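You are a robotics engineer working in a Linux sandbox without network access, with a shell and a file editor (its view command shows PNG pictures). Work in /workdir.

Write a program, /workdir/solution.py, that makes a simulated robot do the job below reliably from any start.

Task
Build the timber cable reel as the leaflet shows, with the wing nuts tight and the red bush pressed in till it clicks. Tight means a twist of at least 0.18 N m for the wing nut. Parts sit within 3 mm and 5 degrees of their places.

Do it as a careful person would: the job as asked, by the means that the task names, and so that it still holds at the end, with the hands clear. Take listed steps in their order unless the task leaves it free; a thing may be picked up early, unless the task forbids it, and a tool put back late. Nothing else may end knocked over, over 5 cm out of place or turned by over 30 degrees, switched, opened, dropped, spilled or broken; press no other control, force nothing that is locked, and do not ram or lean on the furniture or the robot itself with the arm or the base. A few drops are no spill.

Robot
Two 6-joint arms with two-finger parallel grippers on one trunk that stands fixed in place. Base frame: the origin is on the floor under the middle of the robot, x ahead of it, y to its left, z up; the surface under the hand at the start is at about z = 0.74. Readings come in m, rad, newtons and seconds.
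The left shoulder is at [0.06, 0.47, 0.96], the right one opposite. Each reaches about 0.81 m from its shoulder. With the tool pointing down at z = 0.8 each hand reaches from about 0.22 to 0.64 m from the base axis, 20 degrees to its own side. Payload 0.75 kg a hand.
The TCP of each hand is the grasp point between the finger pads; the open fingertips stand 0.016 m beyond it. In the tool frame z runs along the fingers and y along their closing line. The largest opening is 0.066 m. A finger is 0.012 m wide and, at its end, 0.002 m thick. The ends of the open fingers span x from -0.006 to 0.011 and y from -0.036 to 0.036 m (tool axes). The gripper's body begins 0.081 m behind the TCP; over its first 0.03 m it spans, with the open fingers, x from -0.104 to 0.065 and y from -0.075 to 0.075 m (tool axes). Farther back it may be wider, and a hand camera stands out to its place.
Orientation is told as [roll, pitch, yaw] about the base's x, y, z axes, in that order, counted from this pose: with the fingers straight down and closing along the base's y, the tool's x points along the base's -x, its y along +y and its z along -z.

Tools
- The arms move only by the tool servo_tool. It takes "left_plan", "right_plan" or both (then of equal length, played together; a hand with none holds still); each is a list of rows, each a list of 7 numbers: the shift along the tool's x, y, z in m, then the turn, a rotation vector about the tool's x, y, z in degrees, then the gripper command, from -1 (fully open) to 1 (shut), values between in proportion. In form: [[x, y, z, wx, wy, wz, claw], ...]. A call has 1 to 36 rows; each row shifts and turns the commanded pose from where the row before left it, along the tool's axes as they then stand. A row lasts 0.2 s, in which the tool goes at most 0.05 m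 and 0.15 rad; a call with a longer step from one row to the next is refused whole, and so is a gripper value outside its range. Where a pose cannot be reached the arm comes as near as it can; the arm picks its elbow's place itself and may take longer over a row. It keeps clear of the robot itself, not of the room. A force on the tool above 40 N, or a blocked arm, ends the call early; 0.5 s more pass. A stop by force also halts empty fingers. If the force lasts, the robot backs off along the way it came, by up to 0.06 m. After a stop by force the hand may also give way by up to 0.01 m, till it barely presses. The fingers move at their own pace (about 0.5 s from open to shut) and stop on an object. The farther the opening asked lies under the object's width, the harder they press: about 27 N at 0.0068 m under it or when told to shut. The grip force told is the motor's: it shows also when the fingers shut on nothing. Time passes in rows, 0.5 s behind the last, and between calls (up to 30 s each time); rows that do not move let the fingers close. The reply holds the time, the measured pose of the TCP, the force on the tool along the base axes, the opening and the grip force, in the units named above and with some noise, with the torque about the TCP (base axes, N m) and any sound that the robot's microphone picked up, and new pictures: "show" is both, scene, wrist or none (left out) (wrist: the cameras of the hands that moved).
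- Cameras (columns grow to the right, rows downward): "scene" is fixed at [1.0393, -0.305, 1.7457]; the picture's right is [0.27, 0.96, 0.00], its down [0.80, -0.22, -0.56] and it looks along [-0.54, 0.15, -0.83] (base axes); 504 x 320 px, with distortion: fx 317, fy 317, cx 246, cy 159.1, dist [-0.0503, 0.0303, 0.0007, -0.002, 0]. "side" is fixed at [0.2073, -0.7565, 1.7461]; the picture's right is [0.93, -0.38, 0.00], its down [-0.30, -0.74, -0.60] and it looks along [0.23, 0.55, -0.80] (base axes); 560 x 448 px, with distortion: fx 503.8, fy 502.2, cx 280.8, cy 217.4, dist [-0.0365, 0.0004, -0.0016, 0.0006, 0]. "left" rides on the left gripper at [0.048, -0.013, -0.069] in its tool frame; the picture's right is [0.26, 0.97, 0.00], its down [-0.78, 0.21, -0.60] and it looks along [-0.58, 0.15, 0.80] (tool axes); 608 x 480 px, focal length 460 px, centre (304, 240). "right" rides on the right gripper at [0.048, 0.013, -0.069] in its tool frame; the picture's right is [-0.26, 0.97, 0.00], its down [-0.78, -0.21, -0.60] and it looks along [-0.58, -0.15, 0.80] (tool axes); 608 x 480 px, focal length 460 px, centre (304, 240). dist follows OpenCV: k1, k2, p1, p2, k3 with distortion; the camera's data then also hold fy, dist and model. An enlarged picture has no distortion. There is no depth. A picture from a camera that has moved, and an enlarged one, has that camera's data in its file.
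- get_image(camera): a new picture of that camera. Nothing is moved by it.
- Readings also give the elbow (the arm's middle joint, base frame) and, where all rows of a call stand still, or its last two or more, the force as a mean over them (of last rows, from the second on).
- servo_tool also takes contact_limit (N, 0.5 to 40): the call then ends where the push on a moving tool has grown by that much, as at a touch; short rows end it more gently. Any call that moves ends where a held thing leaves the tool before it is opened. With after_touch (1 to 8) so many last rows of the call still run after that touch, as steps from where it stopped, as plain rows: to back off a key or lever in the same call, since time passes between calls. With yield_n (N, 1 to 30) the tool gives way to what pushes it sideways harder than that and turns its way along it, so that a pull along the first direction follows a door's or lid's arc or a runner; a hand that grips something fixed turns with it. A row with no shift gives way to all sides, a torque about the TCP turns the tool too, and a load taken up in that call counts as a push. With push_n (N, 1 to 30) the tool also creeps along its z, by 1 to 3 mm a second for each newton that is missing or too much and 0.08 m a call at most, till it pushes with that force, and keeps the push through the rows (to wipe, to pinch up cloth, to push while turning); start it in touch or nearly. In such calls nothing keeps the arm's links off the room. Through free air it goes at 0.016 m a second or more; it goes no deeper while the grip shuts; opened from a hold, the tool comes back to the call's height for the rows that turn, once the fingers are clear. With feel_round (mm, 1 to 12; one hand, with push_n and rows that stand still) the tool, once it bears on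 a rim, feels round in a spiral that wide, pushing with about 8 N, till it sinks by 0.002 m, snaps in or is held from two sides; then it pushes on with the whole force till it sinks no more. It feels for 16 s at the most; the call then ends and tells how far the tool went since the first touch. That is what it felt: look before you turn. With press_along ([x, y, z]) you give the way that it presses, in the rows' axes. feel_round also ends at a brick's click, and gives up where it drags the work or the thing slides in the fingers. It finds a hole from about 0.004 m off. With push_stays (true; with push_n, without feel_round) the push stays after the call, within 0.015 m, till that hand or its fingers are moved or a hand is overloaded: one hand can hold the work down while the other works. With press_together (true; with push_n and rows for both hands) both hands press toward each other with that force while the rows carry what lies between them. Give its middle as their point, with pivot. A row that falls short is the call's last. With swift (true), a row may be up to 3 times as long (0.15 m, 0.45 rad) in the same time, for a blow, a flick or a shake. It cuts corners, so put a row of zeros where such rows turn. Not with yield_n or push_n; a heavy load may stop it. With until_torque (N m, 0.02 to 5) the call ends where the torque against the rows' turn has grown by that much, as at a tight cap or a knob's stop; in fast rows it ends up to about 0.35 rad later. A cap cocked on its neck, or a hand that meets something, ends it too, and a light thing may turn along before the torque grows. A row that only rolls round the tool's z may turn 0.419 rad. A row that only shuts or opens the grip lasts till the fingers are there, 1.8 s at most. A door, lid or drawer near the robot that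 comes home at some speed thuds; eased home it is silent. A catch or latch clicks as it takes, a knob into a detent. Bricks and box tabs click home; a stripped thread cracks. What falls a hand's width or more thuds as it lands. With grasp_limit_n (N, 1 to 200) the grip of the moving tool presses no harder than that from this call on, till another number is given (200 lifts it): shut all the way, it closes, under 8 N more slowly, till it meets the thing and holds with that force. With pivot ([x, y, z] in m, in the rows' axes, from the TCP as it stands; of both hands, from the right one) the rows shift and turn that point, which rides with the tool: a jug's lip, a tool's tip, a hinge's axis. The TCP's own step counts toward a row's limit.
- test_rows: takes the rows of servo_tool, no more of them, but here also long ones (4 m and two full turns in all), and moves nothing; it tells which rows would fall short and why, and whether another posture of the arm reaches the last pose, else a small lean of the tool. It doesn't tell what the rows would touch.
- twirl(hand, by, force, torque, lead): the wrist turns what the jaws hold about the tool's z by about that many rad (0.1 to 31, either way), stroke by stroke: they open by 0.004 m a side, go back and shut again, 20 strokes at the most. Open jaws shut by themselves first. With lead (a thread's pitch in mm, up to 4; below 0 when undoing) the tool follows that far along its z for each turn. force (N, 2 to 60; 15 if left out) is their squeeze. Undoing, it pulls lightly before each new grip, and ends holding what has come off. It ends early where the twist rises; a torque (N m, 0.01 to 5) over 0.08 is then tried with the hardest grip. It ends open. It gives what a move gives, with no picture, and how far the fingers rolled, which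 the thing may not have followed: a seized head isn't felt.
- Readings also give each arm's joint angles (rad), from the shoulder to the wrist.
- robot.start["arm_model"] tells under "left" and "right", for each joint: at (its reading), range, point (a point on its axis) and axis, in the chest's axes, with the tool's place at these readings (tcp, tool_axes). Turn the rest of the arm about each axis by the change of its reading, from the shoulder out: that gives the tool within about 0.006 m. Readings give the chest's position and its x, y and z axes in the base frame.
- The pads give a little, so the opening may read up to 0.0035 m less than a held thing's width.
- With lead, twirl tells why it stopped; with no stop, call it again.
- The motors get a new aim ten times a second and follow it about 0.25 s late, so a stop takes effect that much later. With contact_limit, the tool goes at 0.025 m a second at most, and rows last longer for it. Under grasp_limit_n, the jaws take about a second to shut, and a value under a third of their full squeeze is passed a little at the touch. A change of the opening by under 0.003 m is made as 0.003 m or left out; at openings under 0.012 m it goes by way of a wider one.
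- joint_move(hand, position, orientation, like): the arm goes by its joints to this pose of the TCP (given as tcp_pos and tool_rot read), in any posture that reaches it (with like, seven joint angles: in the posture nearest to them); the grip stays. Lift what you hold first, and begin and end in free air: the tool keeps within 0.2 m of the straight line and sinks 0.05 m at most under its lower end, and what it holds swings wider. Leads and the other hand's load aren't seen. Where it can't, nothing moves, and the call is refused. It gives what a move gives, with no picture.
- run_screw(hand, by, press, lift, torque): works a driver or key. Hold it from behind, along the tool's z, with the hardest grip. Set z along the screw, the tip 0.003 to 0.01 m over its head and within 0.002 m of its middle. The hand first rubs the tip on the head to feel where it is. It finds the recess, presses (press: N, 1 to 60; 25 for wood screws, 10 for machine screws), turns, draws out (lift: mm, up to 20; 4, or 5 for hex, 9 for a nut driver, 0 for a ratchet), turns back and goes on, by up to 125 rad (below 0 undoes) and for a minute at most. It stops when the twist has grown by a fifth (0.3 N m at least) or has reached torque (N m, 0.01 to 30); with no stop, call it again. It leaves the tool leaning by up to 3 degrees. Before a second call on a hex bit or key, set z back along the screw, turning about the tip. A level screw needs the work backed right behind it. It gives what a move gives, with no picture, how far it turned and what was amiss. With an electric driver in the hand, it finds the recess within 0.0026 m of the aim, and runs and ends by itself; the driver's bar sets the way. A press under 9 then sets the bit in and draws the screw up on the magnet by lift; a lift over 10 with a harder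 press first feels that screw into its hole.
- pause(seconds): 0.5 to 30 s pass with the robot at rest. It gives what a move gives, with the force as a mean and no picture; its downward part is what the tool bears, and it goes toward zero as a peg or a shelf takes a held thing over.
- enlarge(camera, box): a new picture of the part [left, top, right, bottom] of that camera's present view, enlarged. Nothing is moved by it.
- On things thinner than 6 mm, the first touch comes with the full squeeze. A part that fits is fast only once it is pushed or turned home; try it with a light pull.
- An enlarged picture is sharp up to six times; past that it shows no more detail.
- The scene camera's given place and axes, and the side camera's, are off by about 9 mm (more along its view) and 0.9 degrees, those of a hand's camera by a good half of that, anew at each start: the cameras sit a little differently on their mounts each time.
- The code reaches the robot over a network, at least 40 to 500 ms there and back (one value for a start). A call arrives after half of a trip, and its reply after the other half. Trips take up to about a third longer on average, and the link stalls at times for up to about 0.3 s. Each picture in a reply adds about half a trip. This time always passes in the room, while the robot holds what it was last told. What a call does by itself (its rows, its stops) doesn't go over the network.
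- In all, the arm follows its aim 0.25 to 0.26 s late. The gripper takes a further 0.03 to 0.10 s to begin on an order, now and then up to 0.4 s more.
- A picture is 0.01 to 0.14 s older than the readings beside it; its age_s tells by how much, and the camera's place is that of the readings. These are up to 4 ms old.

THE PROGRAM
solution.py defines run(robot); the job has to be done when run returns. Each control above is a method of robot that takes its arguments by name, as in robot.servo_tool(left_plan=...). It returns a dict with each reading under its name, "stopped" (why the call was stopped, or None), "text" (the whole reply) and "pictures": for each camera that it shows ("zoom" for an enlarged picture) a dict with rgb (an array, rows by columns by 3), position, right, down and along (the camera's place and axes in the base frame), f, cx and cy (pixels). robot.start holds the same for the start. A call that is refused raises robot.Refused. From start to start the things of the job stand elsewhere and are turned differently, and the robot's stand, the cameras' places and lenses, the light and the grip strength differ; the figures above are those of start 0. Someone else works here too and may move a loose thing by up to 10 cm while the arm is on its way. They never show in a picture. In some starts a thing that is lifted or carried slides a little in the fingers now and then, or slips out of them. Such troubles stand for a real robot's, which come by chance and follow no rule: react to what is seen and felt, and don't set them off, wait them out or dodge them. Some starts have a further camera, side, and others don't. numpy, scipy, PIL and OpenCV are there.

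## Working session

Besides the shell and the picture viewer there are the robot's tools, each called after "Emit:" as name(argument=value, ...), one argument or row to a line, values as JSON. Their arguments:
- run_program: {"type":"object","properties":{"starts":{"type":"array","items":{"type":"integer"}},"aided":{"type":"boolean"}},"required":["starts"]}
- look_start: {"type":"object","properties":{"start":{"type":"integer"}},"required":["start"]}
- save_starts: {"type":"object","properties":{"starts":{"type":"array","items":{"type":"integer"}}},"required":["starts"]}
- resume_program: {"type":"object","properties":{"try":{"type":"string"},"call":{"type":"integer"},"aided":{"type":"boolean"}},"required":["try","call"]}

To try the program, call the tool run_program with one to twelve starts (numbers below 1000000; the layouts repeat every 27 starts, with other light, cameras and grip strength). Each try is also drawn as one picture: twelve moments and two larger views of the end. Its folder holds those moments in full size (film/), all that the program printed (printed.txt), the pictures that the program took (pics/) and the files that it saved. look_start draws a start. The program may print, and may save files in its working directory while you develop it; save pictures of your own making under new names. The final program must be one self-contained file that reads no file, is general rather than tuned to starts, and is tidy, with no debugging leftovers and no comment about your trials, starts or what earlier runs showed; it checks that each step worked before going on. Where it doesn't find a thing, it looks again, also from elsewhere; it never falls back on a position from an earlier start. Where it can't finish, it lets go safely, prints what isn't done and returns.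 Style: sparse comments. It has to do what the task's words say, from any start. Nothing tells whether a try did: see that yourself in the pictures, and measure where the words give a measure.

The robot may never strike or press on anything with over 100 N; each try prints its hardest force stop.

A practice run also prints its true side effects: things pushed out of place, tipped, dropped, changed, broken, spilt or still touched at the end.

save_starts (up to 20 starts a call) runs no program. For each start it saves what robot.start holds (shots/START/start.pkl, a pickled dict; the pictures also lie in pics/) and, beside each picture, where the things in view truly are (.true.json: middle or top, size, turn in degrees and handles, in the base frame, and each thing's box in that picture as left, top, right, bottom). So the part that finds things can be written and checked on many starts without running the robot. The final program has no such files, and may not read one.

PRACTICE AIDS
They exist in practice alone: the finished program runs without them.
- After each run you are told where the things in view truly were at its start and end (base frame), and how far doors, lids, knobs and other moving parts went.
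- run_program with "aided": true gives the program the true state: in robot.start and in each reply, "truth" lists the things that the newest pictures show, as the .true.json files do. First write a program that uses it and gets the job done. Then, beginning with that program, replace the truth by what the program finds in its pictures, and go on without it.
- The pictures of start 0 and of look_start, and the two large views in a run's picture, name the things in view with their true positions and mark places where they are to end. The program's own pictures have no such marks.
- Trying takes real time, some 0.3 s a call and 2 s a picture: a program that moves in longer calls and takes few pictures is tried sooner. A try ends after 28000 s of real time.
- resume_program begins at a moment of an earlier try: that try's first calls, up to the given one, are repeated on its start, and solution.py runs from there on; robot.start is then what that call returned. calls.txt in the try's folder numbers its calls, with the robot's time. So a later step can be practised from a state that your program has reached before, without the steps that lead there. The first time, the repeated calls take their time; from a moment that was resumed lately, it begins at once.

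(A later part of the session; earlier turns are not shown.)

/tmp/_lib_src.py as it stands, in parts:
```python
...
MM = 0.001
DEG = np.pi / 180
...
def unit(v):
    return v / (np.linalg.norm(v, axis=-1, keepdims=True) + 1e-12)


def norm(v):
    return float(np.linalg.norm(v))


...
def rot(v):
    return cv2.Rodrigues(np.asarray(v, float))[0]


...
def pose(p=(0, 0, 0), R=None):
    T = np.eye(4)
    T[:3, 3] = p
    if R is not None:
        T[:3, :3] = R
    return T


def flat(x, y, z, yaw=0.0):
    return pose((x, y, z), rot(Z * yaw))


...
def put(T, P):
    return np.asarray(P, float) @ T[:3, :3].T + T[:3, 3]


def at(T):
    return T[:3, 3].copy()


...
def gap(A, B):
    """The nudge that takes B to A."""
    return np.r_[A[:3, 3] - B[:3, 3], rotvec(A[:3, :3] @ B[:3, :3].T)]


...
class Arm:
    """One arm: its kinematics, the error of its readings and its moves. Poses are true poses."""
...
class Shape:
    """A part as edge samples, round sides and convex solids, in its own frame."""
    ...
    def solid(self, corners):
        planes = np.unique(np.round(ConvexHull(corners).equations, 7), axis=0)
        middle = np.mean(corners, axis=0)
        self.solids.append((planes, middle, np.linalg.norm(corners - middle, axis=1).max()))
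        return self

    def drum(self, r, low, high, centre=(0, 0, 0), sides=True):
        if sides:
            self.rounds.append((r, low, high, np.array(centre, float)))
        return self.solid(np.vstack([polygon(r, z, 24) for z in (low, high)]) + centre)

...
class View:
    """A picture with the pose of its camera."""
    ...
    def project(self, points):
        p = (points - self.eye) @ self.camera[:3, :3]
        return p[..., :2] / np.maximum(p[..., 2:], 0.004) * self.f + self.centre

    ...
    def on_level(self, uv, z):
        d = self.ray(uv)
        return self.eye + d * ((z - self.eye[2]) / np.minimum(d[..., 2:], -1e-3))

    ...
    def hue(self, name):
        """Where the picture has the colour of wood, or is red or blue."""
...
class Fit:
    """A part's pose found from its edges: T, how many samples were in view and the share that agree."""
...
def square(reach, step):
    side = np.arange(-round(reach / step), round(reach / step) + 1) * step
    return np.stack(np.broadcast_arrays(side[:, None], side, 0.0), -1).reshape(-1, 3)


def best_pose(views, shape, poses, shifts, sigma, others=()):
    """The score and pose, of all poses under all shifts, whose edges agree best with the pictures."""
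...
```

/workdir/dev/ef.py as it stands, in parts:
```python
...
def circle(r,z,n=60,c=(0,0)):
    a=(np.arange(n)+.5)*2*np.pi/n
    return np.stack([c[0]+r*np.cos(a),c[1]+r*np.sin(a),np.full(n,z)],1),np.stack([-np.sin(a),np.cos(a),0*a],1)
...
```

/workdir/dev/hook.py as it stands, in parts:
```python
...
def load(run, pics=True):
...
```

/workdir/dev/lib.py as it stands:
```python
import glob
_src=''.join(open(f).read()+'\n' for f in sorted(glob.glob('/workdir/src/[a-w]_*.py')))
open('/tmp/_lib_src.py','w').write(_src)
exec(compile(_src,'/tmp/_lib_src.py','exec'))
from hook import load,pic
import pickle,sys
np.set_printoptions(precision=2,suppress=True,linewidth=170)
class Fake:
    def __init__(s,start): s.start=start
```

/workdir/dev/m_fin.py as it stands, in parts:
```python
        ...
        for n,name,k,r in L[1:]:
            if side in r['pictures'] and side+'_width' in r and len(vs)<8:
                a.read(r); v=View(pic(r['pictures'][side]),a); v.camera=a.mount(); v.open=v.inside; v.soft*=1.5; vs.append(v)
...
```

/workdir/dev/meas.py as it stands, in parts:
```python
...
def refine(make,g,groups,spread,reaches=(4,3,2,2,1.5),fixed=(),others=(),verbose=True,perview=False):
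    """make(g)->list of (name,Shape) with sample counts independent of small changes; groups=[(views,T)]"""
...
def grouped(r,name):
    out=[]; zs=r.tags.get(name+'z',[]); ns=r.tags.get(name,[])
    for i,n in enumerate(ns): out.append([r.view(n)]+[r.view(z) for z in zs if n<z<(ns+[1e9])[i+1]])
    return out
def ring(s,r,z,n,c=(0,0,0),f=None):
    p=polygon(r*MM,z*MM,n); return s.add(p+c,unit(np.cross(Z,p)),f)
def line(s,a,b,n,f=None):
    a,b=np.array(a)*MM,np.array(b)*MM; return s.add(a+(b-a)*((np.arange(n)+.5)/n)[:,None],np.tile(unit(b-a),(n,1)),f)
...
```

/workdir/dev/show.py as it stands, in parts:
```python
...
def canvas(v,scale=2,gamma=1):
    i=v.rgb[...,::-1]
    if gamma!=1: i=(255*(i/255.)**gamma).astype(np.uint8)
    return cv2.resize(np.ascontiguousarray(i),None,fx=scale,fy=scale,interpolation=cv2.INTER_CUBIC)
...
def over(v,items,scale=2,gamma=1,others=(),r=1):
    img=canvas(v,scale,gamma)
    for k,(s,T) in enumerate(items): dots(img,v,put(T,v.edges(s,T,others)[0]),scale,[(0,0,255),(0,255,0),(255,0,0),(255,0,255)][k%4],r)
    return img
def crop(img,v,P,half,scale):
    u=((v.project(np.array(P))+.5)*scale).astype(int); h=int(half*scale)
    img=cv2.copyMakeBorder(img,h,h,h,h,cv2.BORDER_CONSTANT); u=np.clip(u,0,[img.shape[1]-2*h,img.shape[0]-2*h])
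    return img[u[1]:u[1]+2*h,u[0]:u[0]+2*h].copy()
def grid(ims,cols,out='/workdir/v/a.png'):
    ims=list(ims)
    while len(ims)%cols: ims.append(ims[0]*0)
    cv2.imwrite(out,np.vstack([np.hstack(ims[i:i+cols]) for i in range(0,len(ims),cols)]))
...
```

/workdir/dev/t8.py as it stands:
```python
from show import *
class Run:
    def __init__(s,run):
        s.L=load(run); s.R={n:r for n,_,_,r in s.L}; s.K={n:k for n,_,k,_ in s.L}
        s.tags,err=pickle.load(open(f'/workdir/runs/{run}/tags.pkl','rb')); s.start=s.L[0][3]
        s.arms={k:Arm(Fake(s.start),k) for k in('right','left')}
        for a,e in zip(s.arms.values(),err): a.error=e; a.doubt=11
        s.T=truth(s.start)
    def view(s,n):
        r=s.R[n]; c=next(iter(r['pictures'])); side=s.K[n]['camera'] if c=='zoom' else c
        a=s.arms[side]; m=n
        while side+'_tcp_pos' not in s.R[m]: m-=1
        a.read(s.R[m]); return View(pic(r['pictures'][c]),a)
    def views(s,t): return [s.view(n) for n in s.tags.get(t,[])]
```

View /workdir/v/a.png

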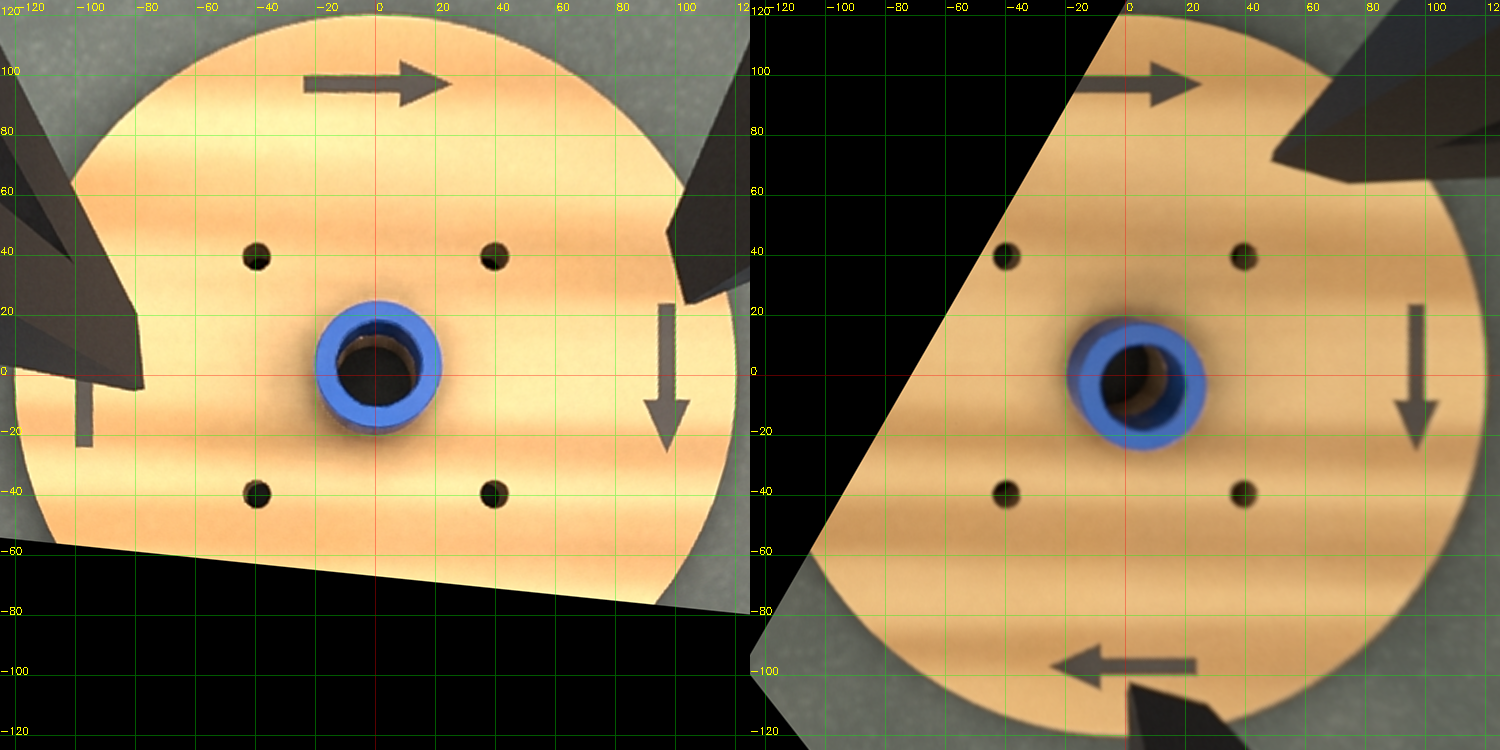

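```bash
cd /workdir/dev && cat > v2.py <<'E'
from meas import *
ims=[]
for run in '0','4','15','22':
    r=Run('008_start'+run)
    print(run,{k:len(v) for k,v in r.tags.items() if k[:3] in('bus','nut','was','tub')})
    for n in sys.argv[1].split(','):
        for v in r.views(n): ims.append(cv2.resize(canvas(v,1),(608,480)))
grid(ims[:int(sys.argv[2])],int(sys.argv[3]))
E
python3 v2.py nutz,bush,bushz 9 3
```

```text
0 {'tube': 3, 'bush': 1, 'washer': 2, 'washerz': 2}
4 {'tube': 3, 'washer': 2, 'washerz': 2}
15 {'tube': 3, 'bush': 1, 'washer': 2, 'washerz': 2}
22 {'tube': 3, 'bush': 1, 'washer': 2, 'washerz': 2, 'nut': 3, 'nutz': 3}
```

View /workdir/v/a.png

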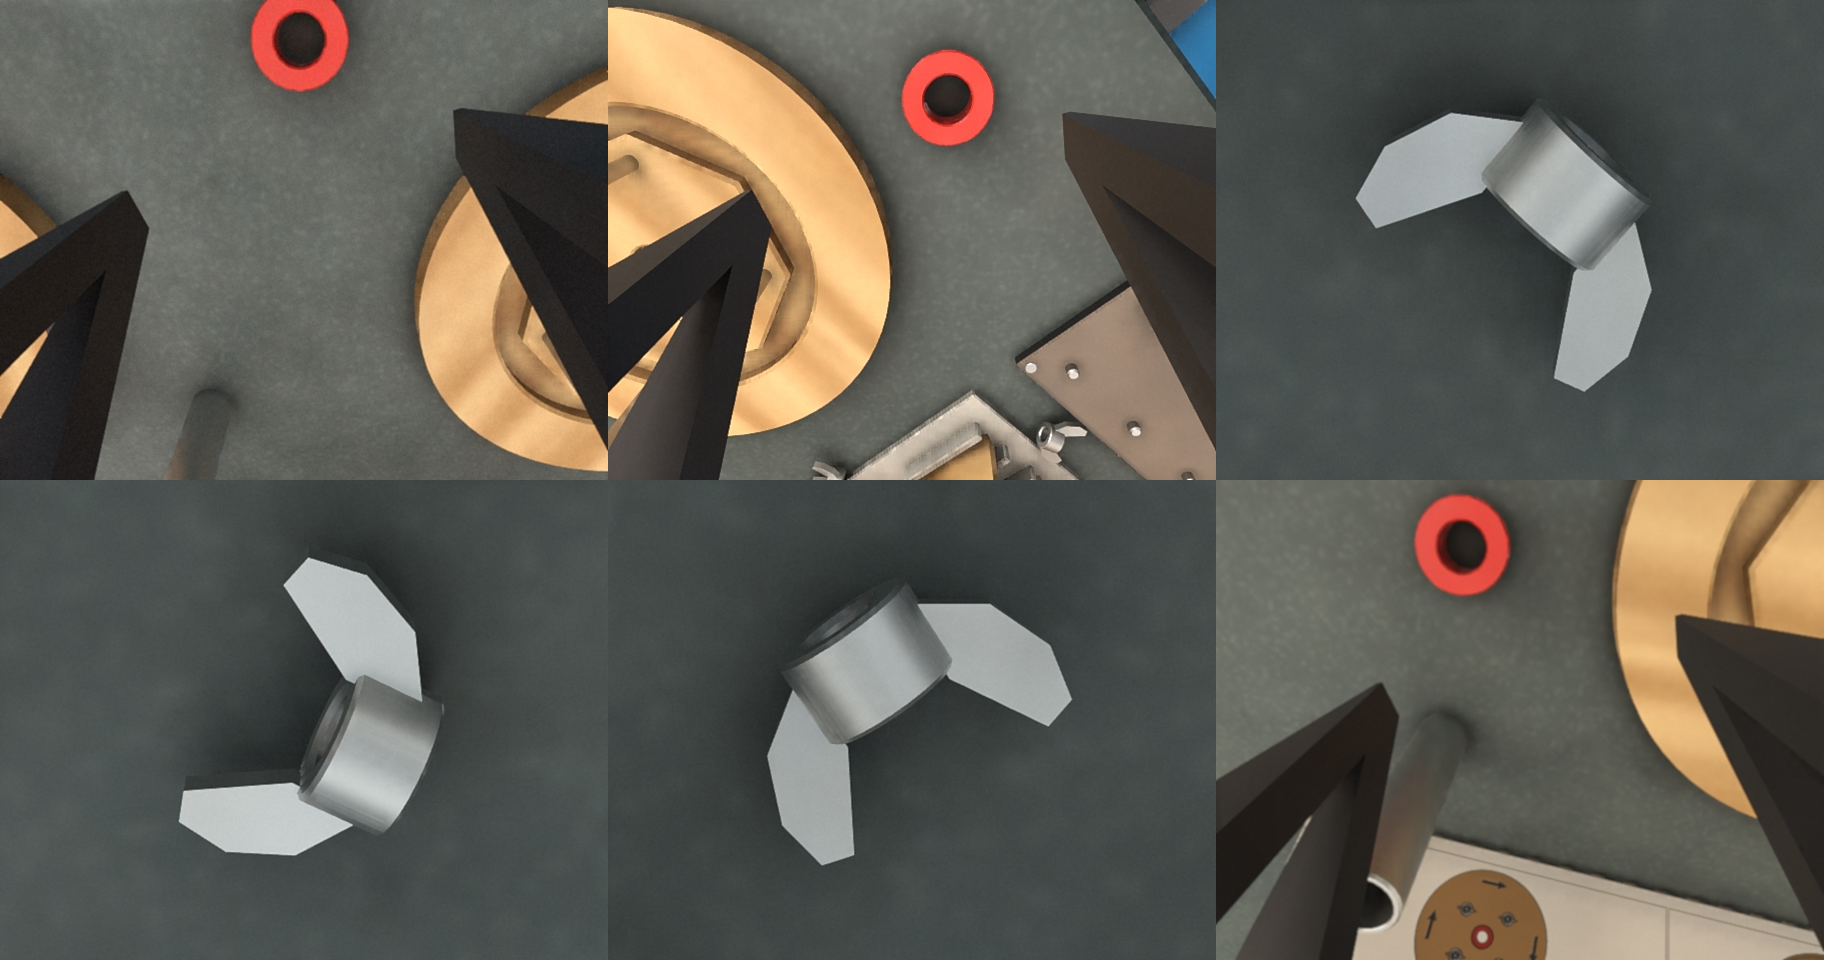

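```bash
cd /workdir/dev && cat > m_nut.py <<'E'
from meas import *
def make(g):
    s=Shape(1*MM)
    rb,hb,t,c=g['rb'],g['hb'],g['t']/2,g['c']
    ring(s,rb,c,50); ring(s,rb,hb-c,50); ring(s,rb-c,0,50); ring(s,rb-c,hb,50); ring(s,g['ri'],0,30); ring(s,g['ri'],hb,30)
    s.drum(rb*MM,c*MM,(hb-c)*MM); s.drum((rb-c)*MM,0,hb*MM,sides=False); s.step=1.01*MM
    s.rounds=[(rb*MM,.001,.0095,np.zeros(3))]
    P=np.array([[rb-.3,g['z0']],[g['x1'],g['z1']],[g['x2'],g['z2']],[g['x3'],g['z3']],[g['x4'],g['z4']],[g['x5'],hb]])
    for sx in(-1,1):
        C=[]
        for sy in(-1,1):
            Q=np.array([[sx*x,sy*t,z] for x,z in P]); C.append(Q)
            for a,b in zip(Q,Q[1:]): line(s,a,b,12)
        s.solid(np.vstack(C)*MM)
    return s
g=dict(rb=8,hb=10.5,t=3,c=.5,ri=4.3,z0=2.5,x1=14,z1=7,x2=17,z2=14,x3=16.5,z3=20,x4=13.5,z4=21,x5=6.5)
r=Run('008_start22'); t=r.T['wing nut'][0]; print(t)
G=grouped(r,'nut'); c=np.array(t['centre'])
def lying(yaw,tilt,p): return pose(p,rot(Z*yaw)@rot(X*(np.pi/2+tilt)))@pose((0,0,-.0105))
groups=[]
for vs in G:
    sc,T=best_pose(vs[:1],make(g),[lying(a*DEG,.3,c) for a in range(0,360,6)],square(.008,.0007),1.)
    f=Fit(vs[:1],make(g),T,[.002]*3+[.1]*3,(4,3,2))
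    f=Fit(vs[1:],make(g),f.T,[.002]*3+[.1]*3,(20,12,8,5))
    print(sc,f.share,at(f.T)*1e3,f.T[:3,2]); groups.append((vs[1:],f.T))
g,Ts=refine(make,g,groups,[.002]*3+[.1]*3,(6,5,4,3,3,2,2,1.5,1.5,1.5,1,1))
for T in Ts: print(at(T)*1e3,T[:3,2],np.arcsin(T[2,2])/DEG)
grid([over(vs[0],[(make(g),T)],1,r=1.2) for (vs,_),T in zip(groups,Ts)],3)
E
python3 m_nut.py
```

```text
{'name': 'wing nut', 'centre': [0.505, 0.384, 0.748], 'size': [0.034, 0.016, 0.021], 'yaw': 53.0, 'tilt': 90, 'foot_top_z': [0.74, 0.756]}
0.3771198546597006 0.21037474274635315 [493.56 391.36 750.13] [ 0.82 -0.56 -0.13]
0.42653387468037224 0.4308987855911255 [495.67 393.21 744.44] [ 0.79 -0.62 -0.05]
0.35807257134746406 0.24891971051692963 [493.54 392.39 749.39] [ 0.77 -0.63 -0.1 ]
rb=7.62(0.05) hb=9.36(0.06) t=-0.00(0.05) c=0.00(0.02) ri=6.14(0.07) z0=2.29(0.04) x1=13.95(0.09) z1=6.73(0.06) x2=16.94(0.10) z2=13.74(0.09) x3=15.94(0.09) z3=19.79(0.12) x4=12.37(0.08) z4=20.81(0.12) x5=5.54(0.04) med 0.19
[494.99 390.95 749.67] [ 0.79 -0.61 -0.03] -1.9504548594168938
[496.11 393.05 745.  ] [ 0.79 -0.62 -0.  ] -0.24836520120263103
[494.28 391.41 749.64] [ 0.79 -0.61 -0.02] -1.0025364659349636
```

View /workdir/v/a.png

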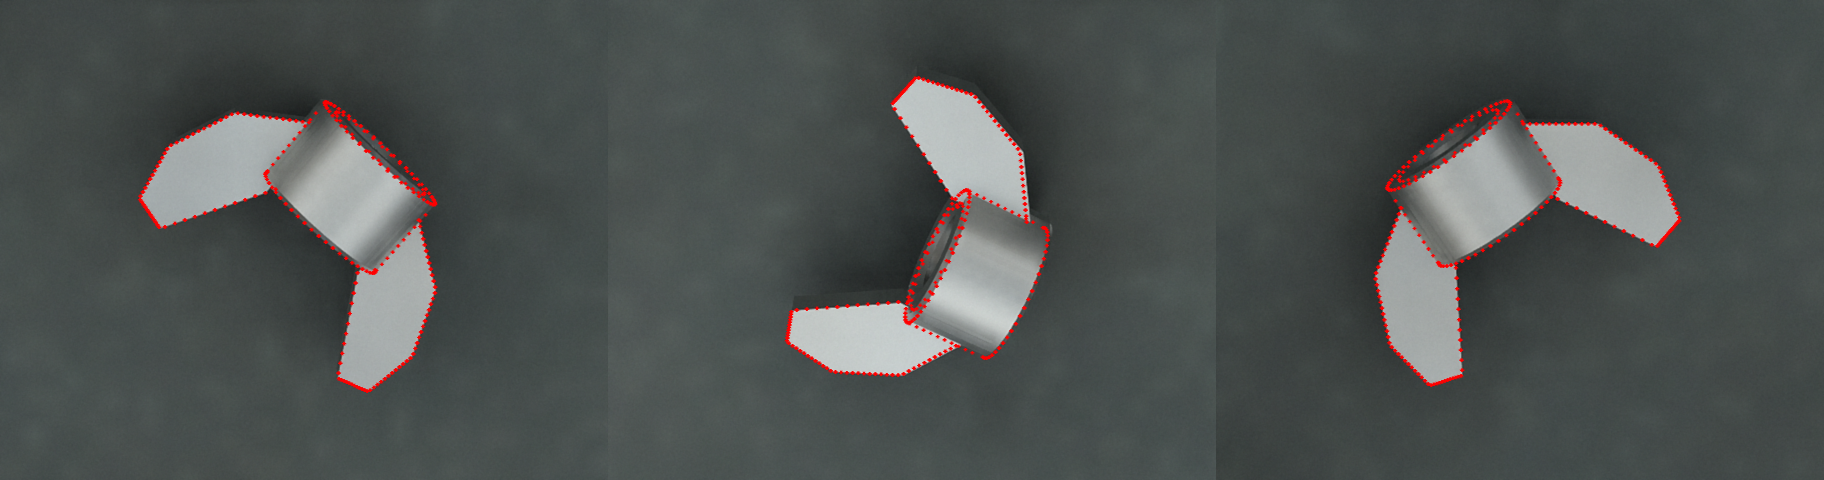

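```bash
cd /workdir/dev && cat >> m_nut.py <<'E'
g.update(t=3,c=.5,hb=10,rb=7.8,ri=4.5)
Ts=[T@pose((0,-.0015*np.sign(T[2,1]),0)) for T in Ts]
def make2(g):
    s=make(g); return s
g,Ts=refine(make,g,[(vs,T) for (vs,_),T in zip(groups,Ts)],[.002]*3+[.03]*3,(3,2,2,1.5,1.5,1.5,1,1),fixed=('t','c'))
grid([crop(over(vs[0],[(make(g),T)],2,.6,r=.8),vs[0],put(T,(0,0,.01)),190,2) for (vs,_),T in zip(groups,Ts)][1:],2)
E
python3 m_nut.py | tail -1
```

```text
rb=7.87(0.05) hb=10.08(0.06) ri=5.13(0.07) z0=2.61(0.04) x1=14.03(0.09) z1=6.95(0.07) x2=17.03(0.10) z2=13.98(0.10) x3=16.02(0.09) z3=20.08(0.12) x4=12.44(0.08) z4=21.10(0.12) x5=5.81(0.05) med 0.24
```

View /workdir/v/a.png

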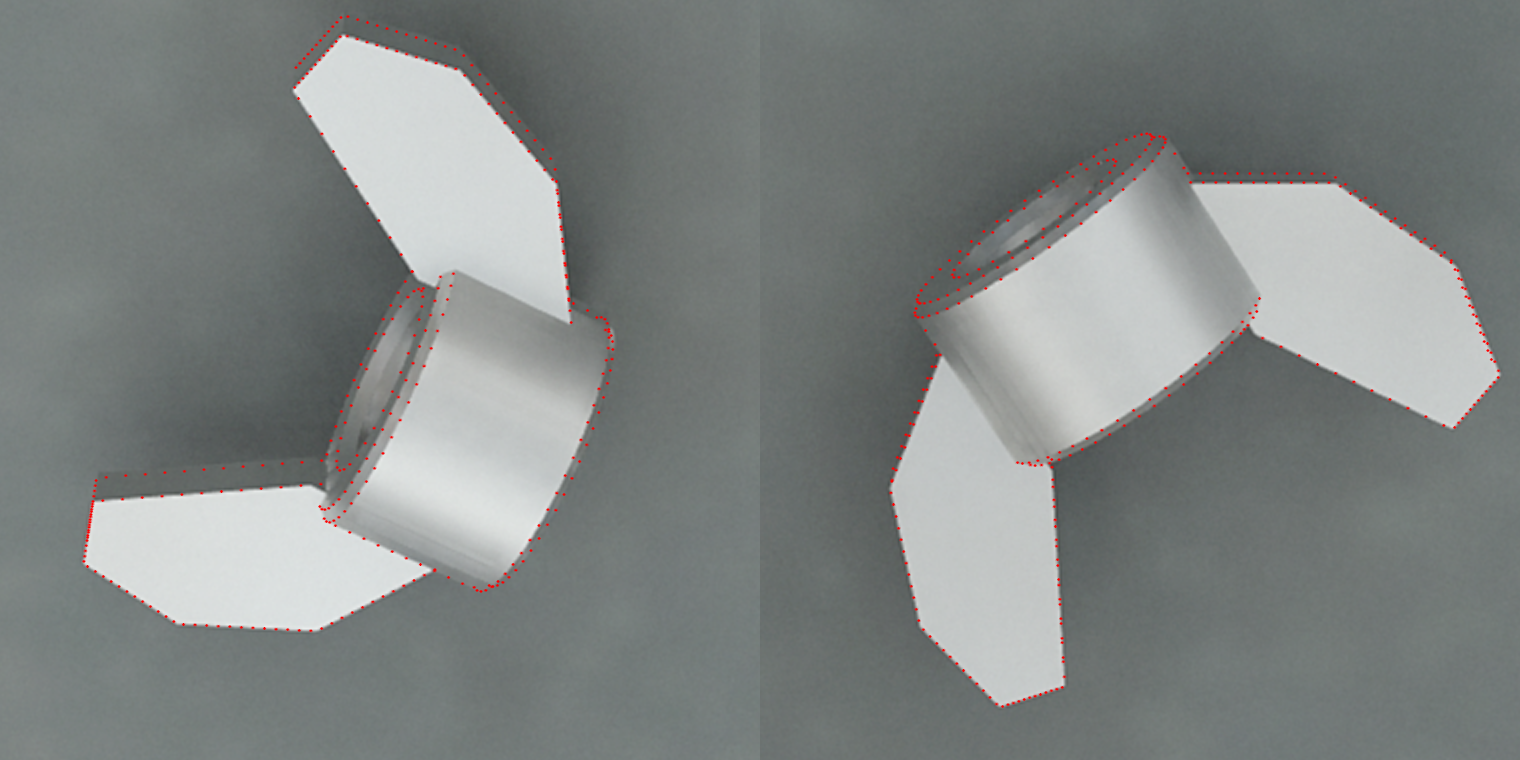

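```bash
cd /workdir/dev && sed -i 's#grid(ims\[:int(sys.argv\[2\])\],int(sys.argv\[3\]))#grid(ims[:int(sys.argv[2])],int(sys.argv[3]),"/workdir/v/b.png")#' v2.py && python3 v2.py washerz,tube 6 3 >/dev/null
```

```text
(no output)
```

View /workdir/v/b.png

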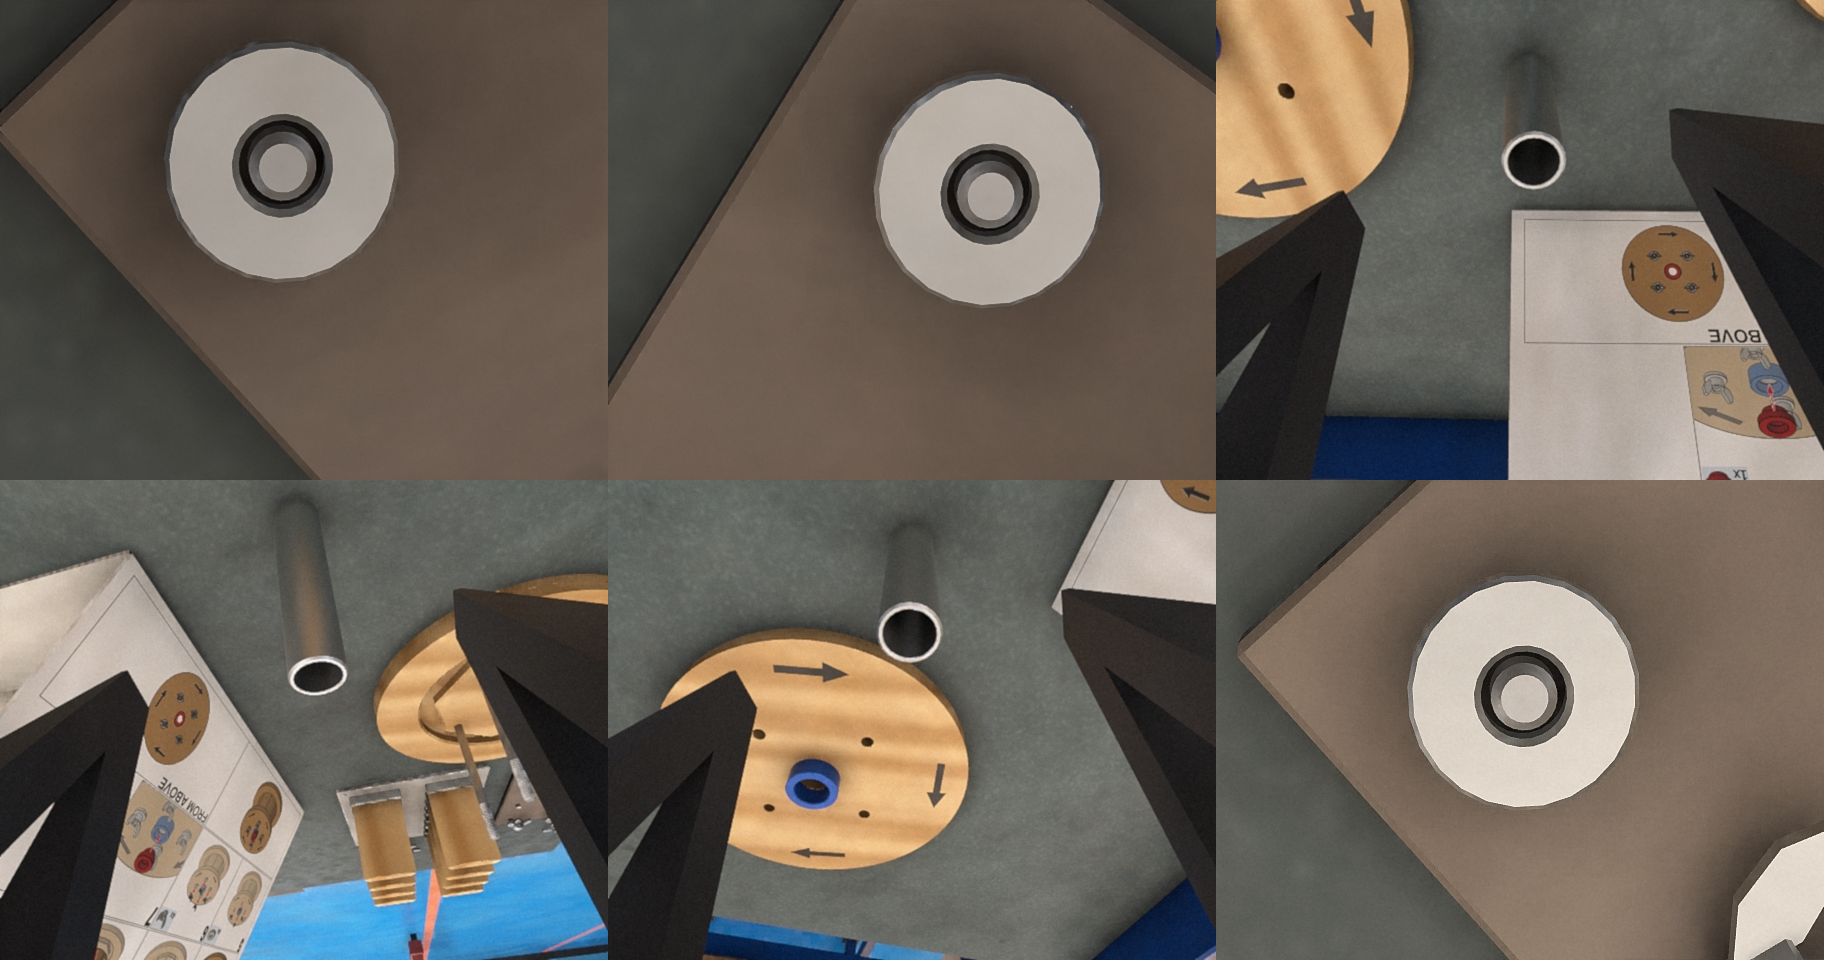

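```bash
cd /workdir/dev && cat > m_tube.py <<'E'
from meas import *
def make(g):
    s=Shape(5*MM); ring(s,g['ro'],114,50); ring(s,g['ri'],114,50); s.drum(g['r']*MM,.002,.112); return s
g=dict(ro=12.6,ri=10.4,r=13); groups=[]
for run in('008_start4','008_start15','008_start22','008_start0'):
    r=Run(run); t=r.T['spindle tube'][0]; T=flat(*t['centre'][:2],.74)
    vs=r.views('tube')
    for v in vs:
        sc,T2=best_pose([v],make(g),[T],square(.012,.001),1.5)
        f=Fit([v],make(g),T2,[.003,.003,.0005]+[.01]*3,(4,3,2)); print(run,round(sc,2),round(f.share,2),gap(f.T,T)*1e3)
        if f.share>.5: groups.append(([v],f.T))
refine(make,g,groups,[.003,.003,.0005]+[.01]*3,(2,1.5,1.5))
ims=[]
for run in('008_start4','008_start15','008_start22','008_start0'):
    r=Run(run)
    for tag in('cal','survey','flange','tube','upper','rod'):
        for v in r.views(tag):
            n,lab,st,cen=cv2.connectedComponentsWithStats(v.hue('red').astype(np.uint8))
            for c,s in zip(cen[1:],st[1:]):
                p=v.on_level(c,.755)
                if s[4]>500 and p[0]<.56 and p[0]>.25 and -.7<p[1]<0:
                    el=np.arcsin(unit(v.eye-p)[2])/DEG; d=norm(v.eye-p)
                    ims.append((el,d,crop(canvas(v,6),v,p,45,6),run,tag))
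ims.sort(key=lambda x:x[0]); print([(round(a),round(b,2),c,d) for a,b,_,c,d in ims[:6]])
grid([i[2] for i in ims[:6]],3)
E
python3 m_tube.py
```

```text
008_start4 0.64 0.83 [-2.14  2.43  0.01  0.03 -1.6   0.  ]
008_start4 0.65 0.88 [-1.91  2.1  -0.78 -8.33 -0.56 -0.01]
008_start4 0.64 0.66 [-1.85  2.6   0.14 -1.02 -1.36 -0.  ]
008_start15 0.68 0.88 [ 4.13  2.    0.1  -5.19 -1.53 -0.  ]
008_start15 0.63 0.82 [ 2.56  2.51 -0.33 -5.03 -4.63 -0.  ]
008_start15 0.61 0.66 [ 4.62  1.29  0.18 -4.27 -0.2   0.  ]
008_start22 0.6 0.64 [-1.09  1.82 -0.05 12.26 -7.34  0.  ]
008_start22 0.66 0.67 [  0.28  -0.76  -0.64 -10.3    1.39   0.01]
008_start22 0.67 0.62 [ -0.65   3.48  -0.31  -2.79 -13.24   0.02]
008_start0 0.63 0.68 [-3.7   5.43 -0.47  0.29  2.07  0.  ]
008_start0 0.66 0.89 [ -3.38   5.16  -0.73 -10.2   -1.31   0.  ]
008_start0 0.65 0.72 [-3.79  5.21 -0.48 -1.44 -2.39  0.  ]
ro=12.21(0.03) ri=10.42(0.03) r=12.87(0.04) med 0.23
[(31, 0.52, '008_start4', 'cal'), (32, 0.49, '008_start22', 'cal'), (32, 0.51, '008_start0', 'cal'), (33, 0.53, '008_start0', 'cal'), (34, 0.5, '008_start22', 'cal'), (35, 0.51, '008_start0', 'cal')]
```

View /workdir/v/a.png

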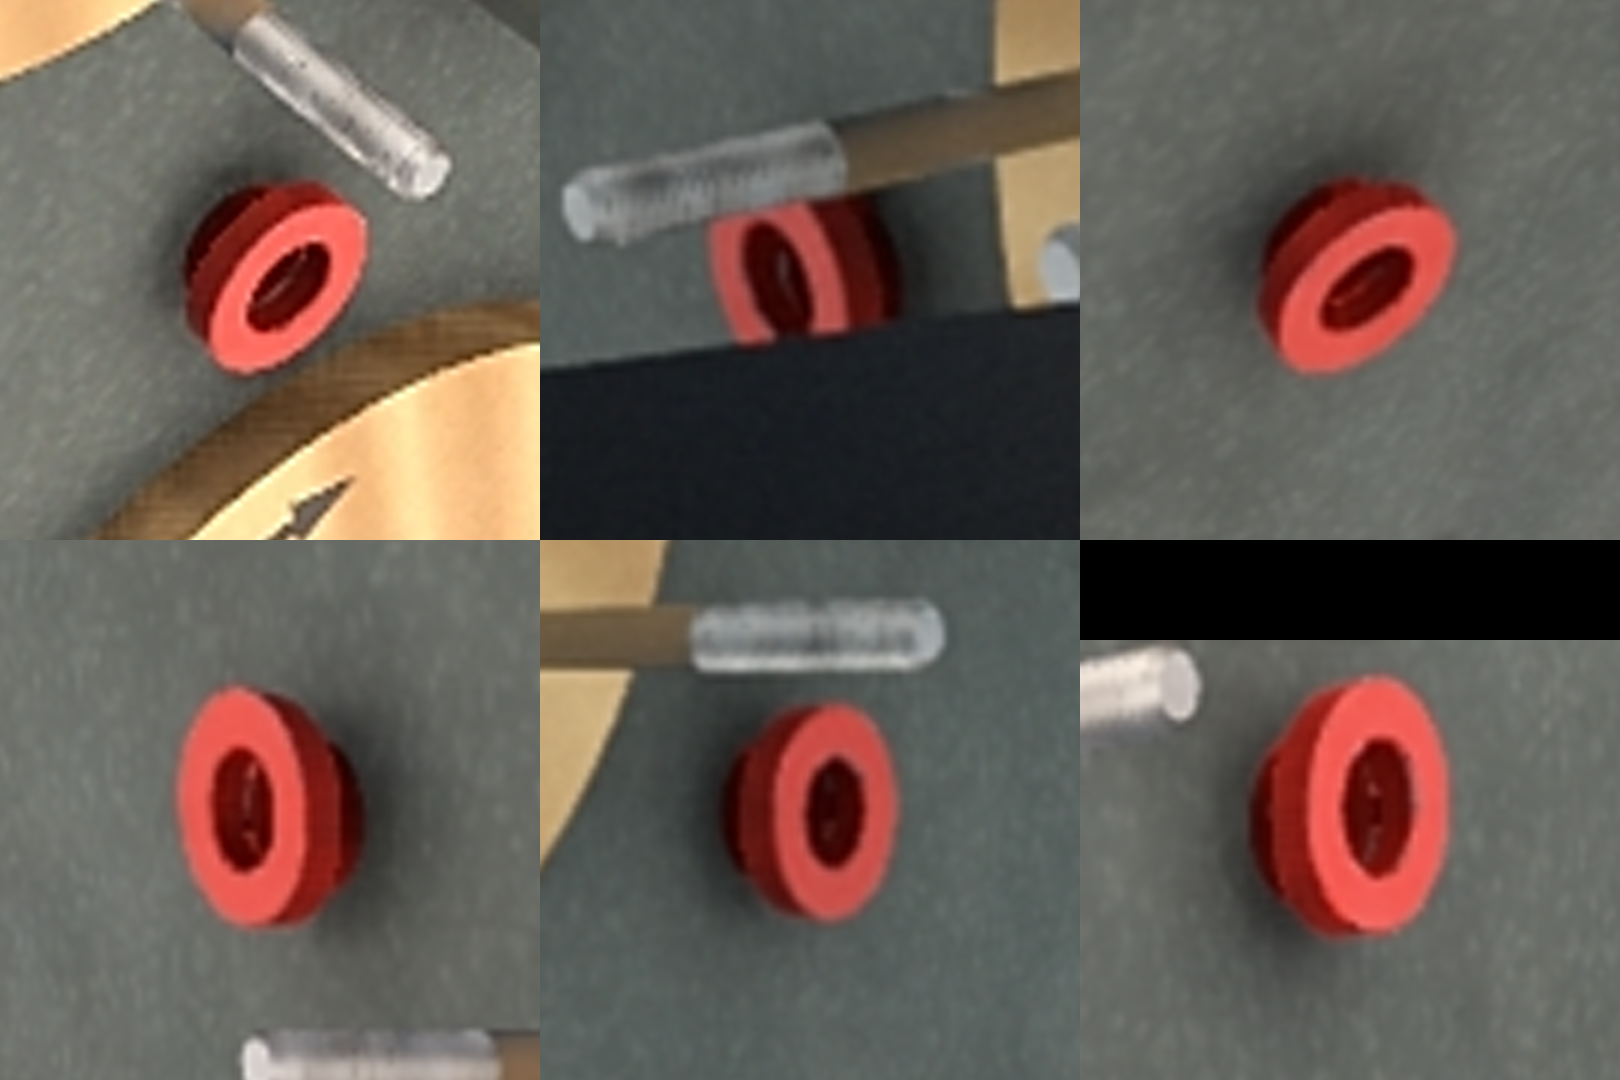

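```bash
cd /workdir/dev && cat > m_bush.py <<'E'
from meas import *
def make(g):
    s=Shape(5*MM); ring(s,g['ro'],g['h'],50); ring(s,g['ri'],g['h'],40); ring(s,g['ro'],g['h']-g['hc'],50,f=(1,-.1)); ring(s,g['rn'],0.3,40,f=(1,-.1))
    s.drum(g['ro']*MM,(g['h']-g['hc'])*MM,g['h']*MM,sides=False); return s
g=dict(ro=20,ri=10.4,h=14,hc=6,rn=13); groups=[]
for run in('008_start4','008_start15','008_start22','008_start0'):
    r=Run(run); vs=[]; ps=[]
    for tag in('cal','survey','flange','tube','upper','bush'):
        for v in r.views(tag):
            if v.arm.side!='right': continue
            n,lab,st,cen=cv2.connectedComponentsWithStats(v.hue('red').astype(np.uint8))
            for c,s in zip(cen[1:],st[1:]):
                p=v.on_level(c,.752)
                if s[4]>700 and p[0]<.56 and p[0]>.25 and -.7<p[1]<0: vs.append(v); ps.append(p)
    if not ps: continue
    p=np.median(ps,0); T=flat(p[0],p[1],.74)
    for v in vs:
        sc,T2=best_pose([v],make(g),[T],square(.008,.001),1.5)
        f=Fit([v],make(g),T2,[.003,.003,.0005]+[.003]*3,(4,3,2))
        if f.share>.55: groups.append(([v],f.T))
    print(run,p,len(groups))
refine(make,g,groups,[.003,.003,.0003]+[.003]*3,(3,2,2,1.5,1.5))
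E
python3 m_bush.py; cd ..; ls runs/008_start0/; ls shots/0 shots/0/pics; ls v
```

```text
008_start4 [ 0.45 -0.28  0.75] 8
008_start15 [ 0.29 -0.06  0.75] 14
008_start22 [ 0.52 -0.27  0.75] 24
008_start0 [ 0.37 -0.29  0.75] 30
ro=19.24(0.04) ri=9.92(0.04) h=14.03(0.58) hc=7.13(0.13) rn=12.08(0.71) med 0.21
calls.txt
dbg.txt
film
film.png
log.pkl
pics
printed.txt
solution.py
tags.pkl
shots/0:
pics
start.pkl

shots/0/pics:
000_left.json
000_left.png
000_left.true.json
000_right.json
000_right.png
000_right.true.json
000_scene.json
000_scene.png
000_scene.true.json
000_side.json
000_side.png
000_side.true.json
a.png
b.png
scenes.png
```

```bash
cd /workdir/dev && cat > lay.py <<'E'
from show import *
import json,glob
ims=[]
for s in range(27):
    st=pickle.load(open(f'/workdir/shots/{s}/start.pkl','rb'))
    v=View(st['pictures']['scene'])
    ppm=.3
    xs=np.arange(900,100,-1/ppm); ys=np.arange(560,-720,-1/ppm)
    P=np.stack(np.broadcast_arrays(xs[:,None]*MM,ys[None]*MM,.75),-1)
    uv=v.project(P).astype(np.float32); i=cv2.remap(canvas(v,1),uv[...,0],uv[...,1],cv2.INTER_CUBIC)
    px=lambda p:(int((560-p[1]*1e3)*ppm),int((900-p[0]*1e3)*ppm))
    for side in('left','right'):
        a=Arm(Fake(st),side); cv2.circle(i,px(a.base),int(575*ppm),(0,255,255),1)
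    cv2.putText(i,str(s),(3,18),0,.7,(0,0,255),2); ims.append(i)
grid(ims,4)
E
python3 lay.py
```

```text
(no output)
```

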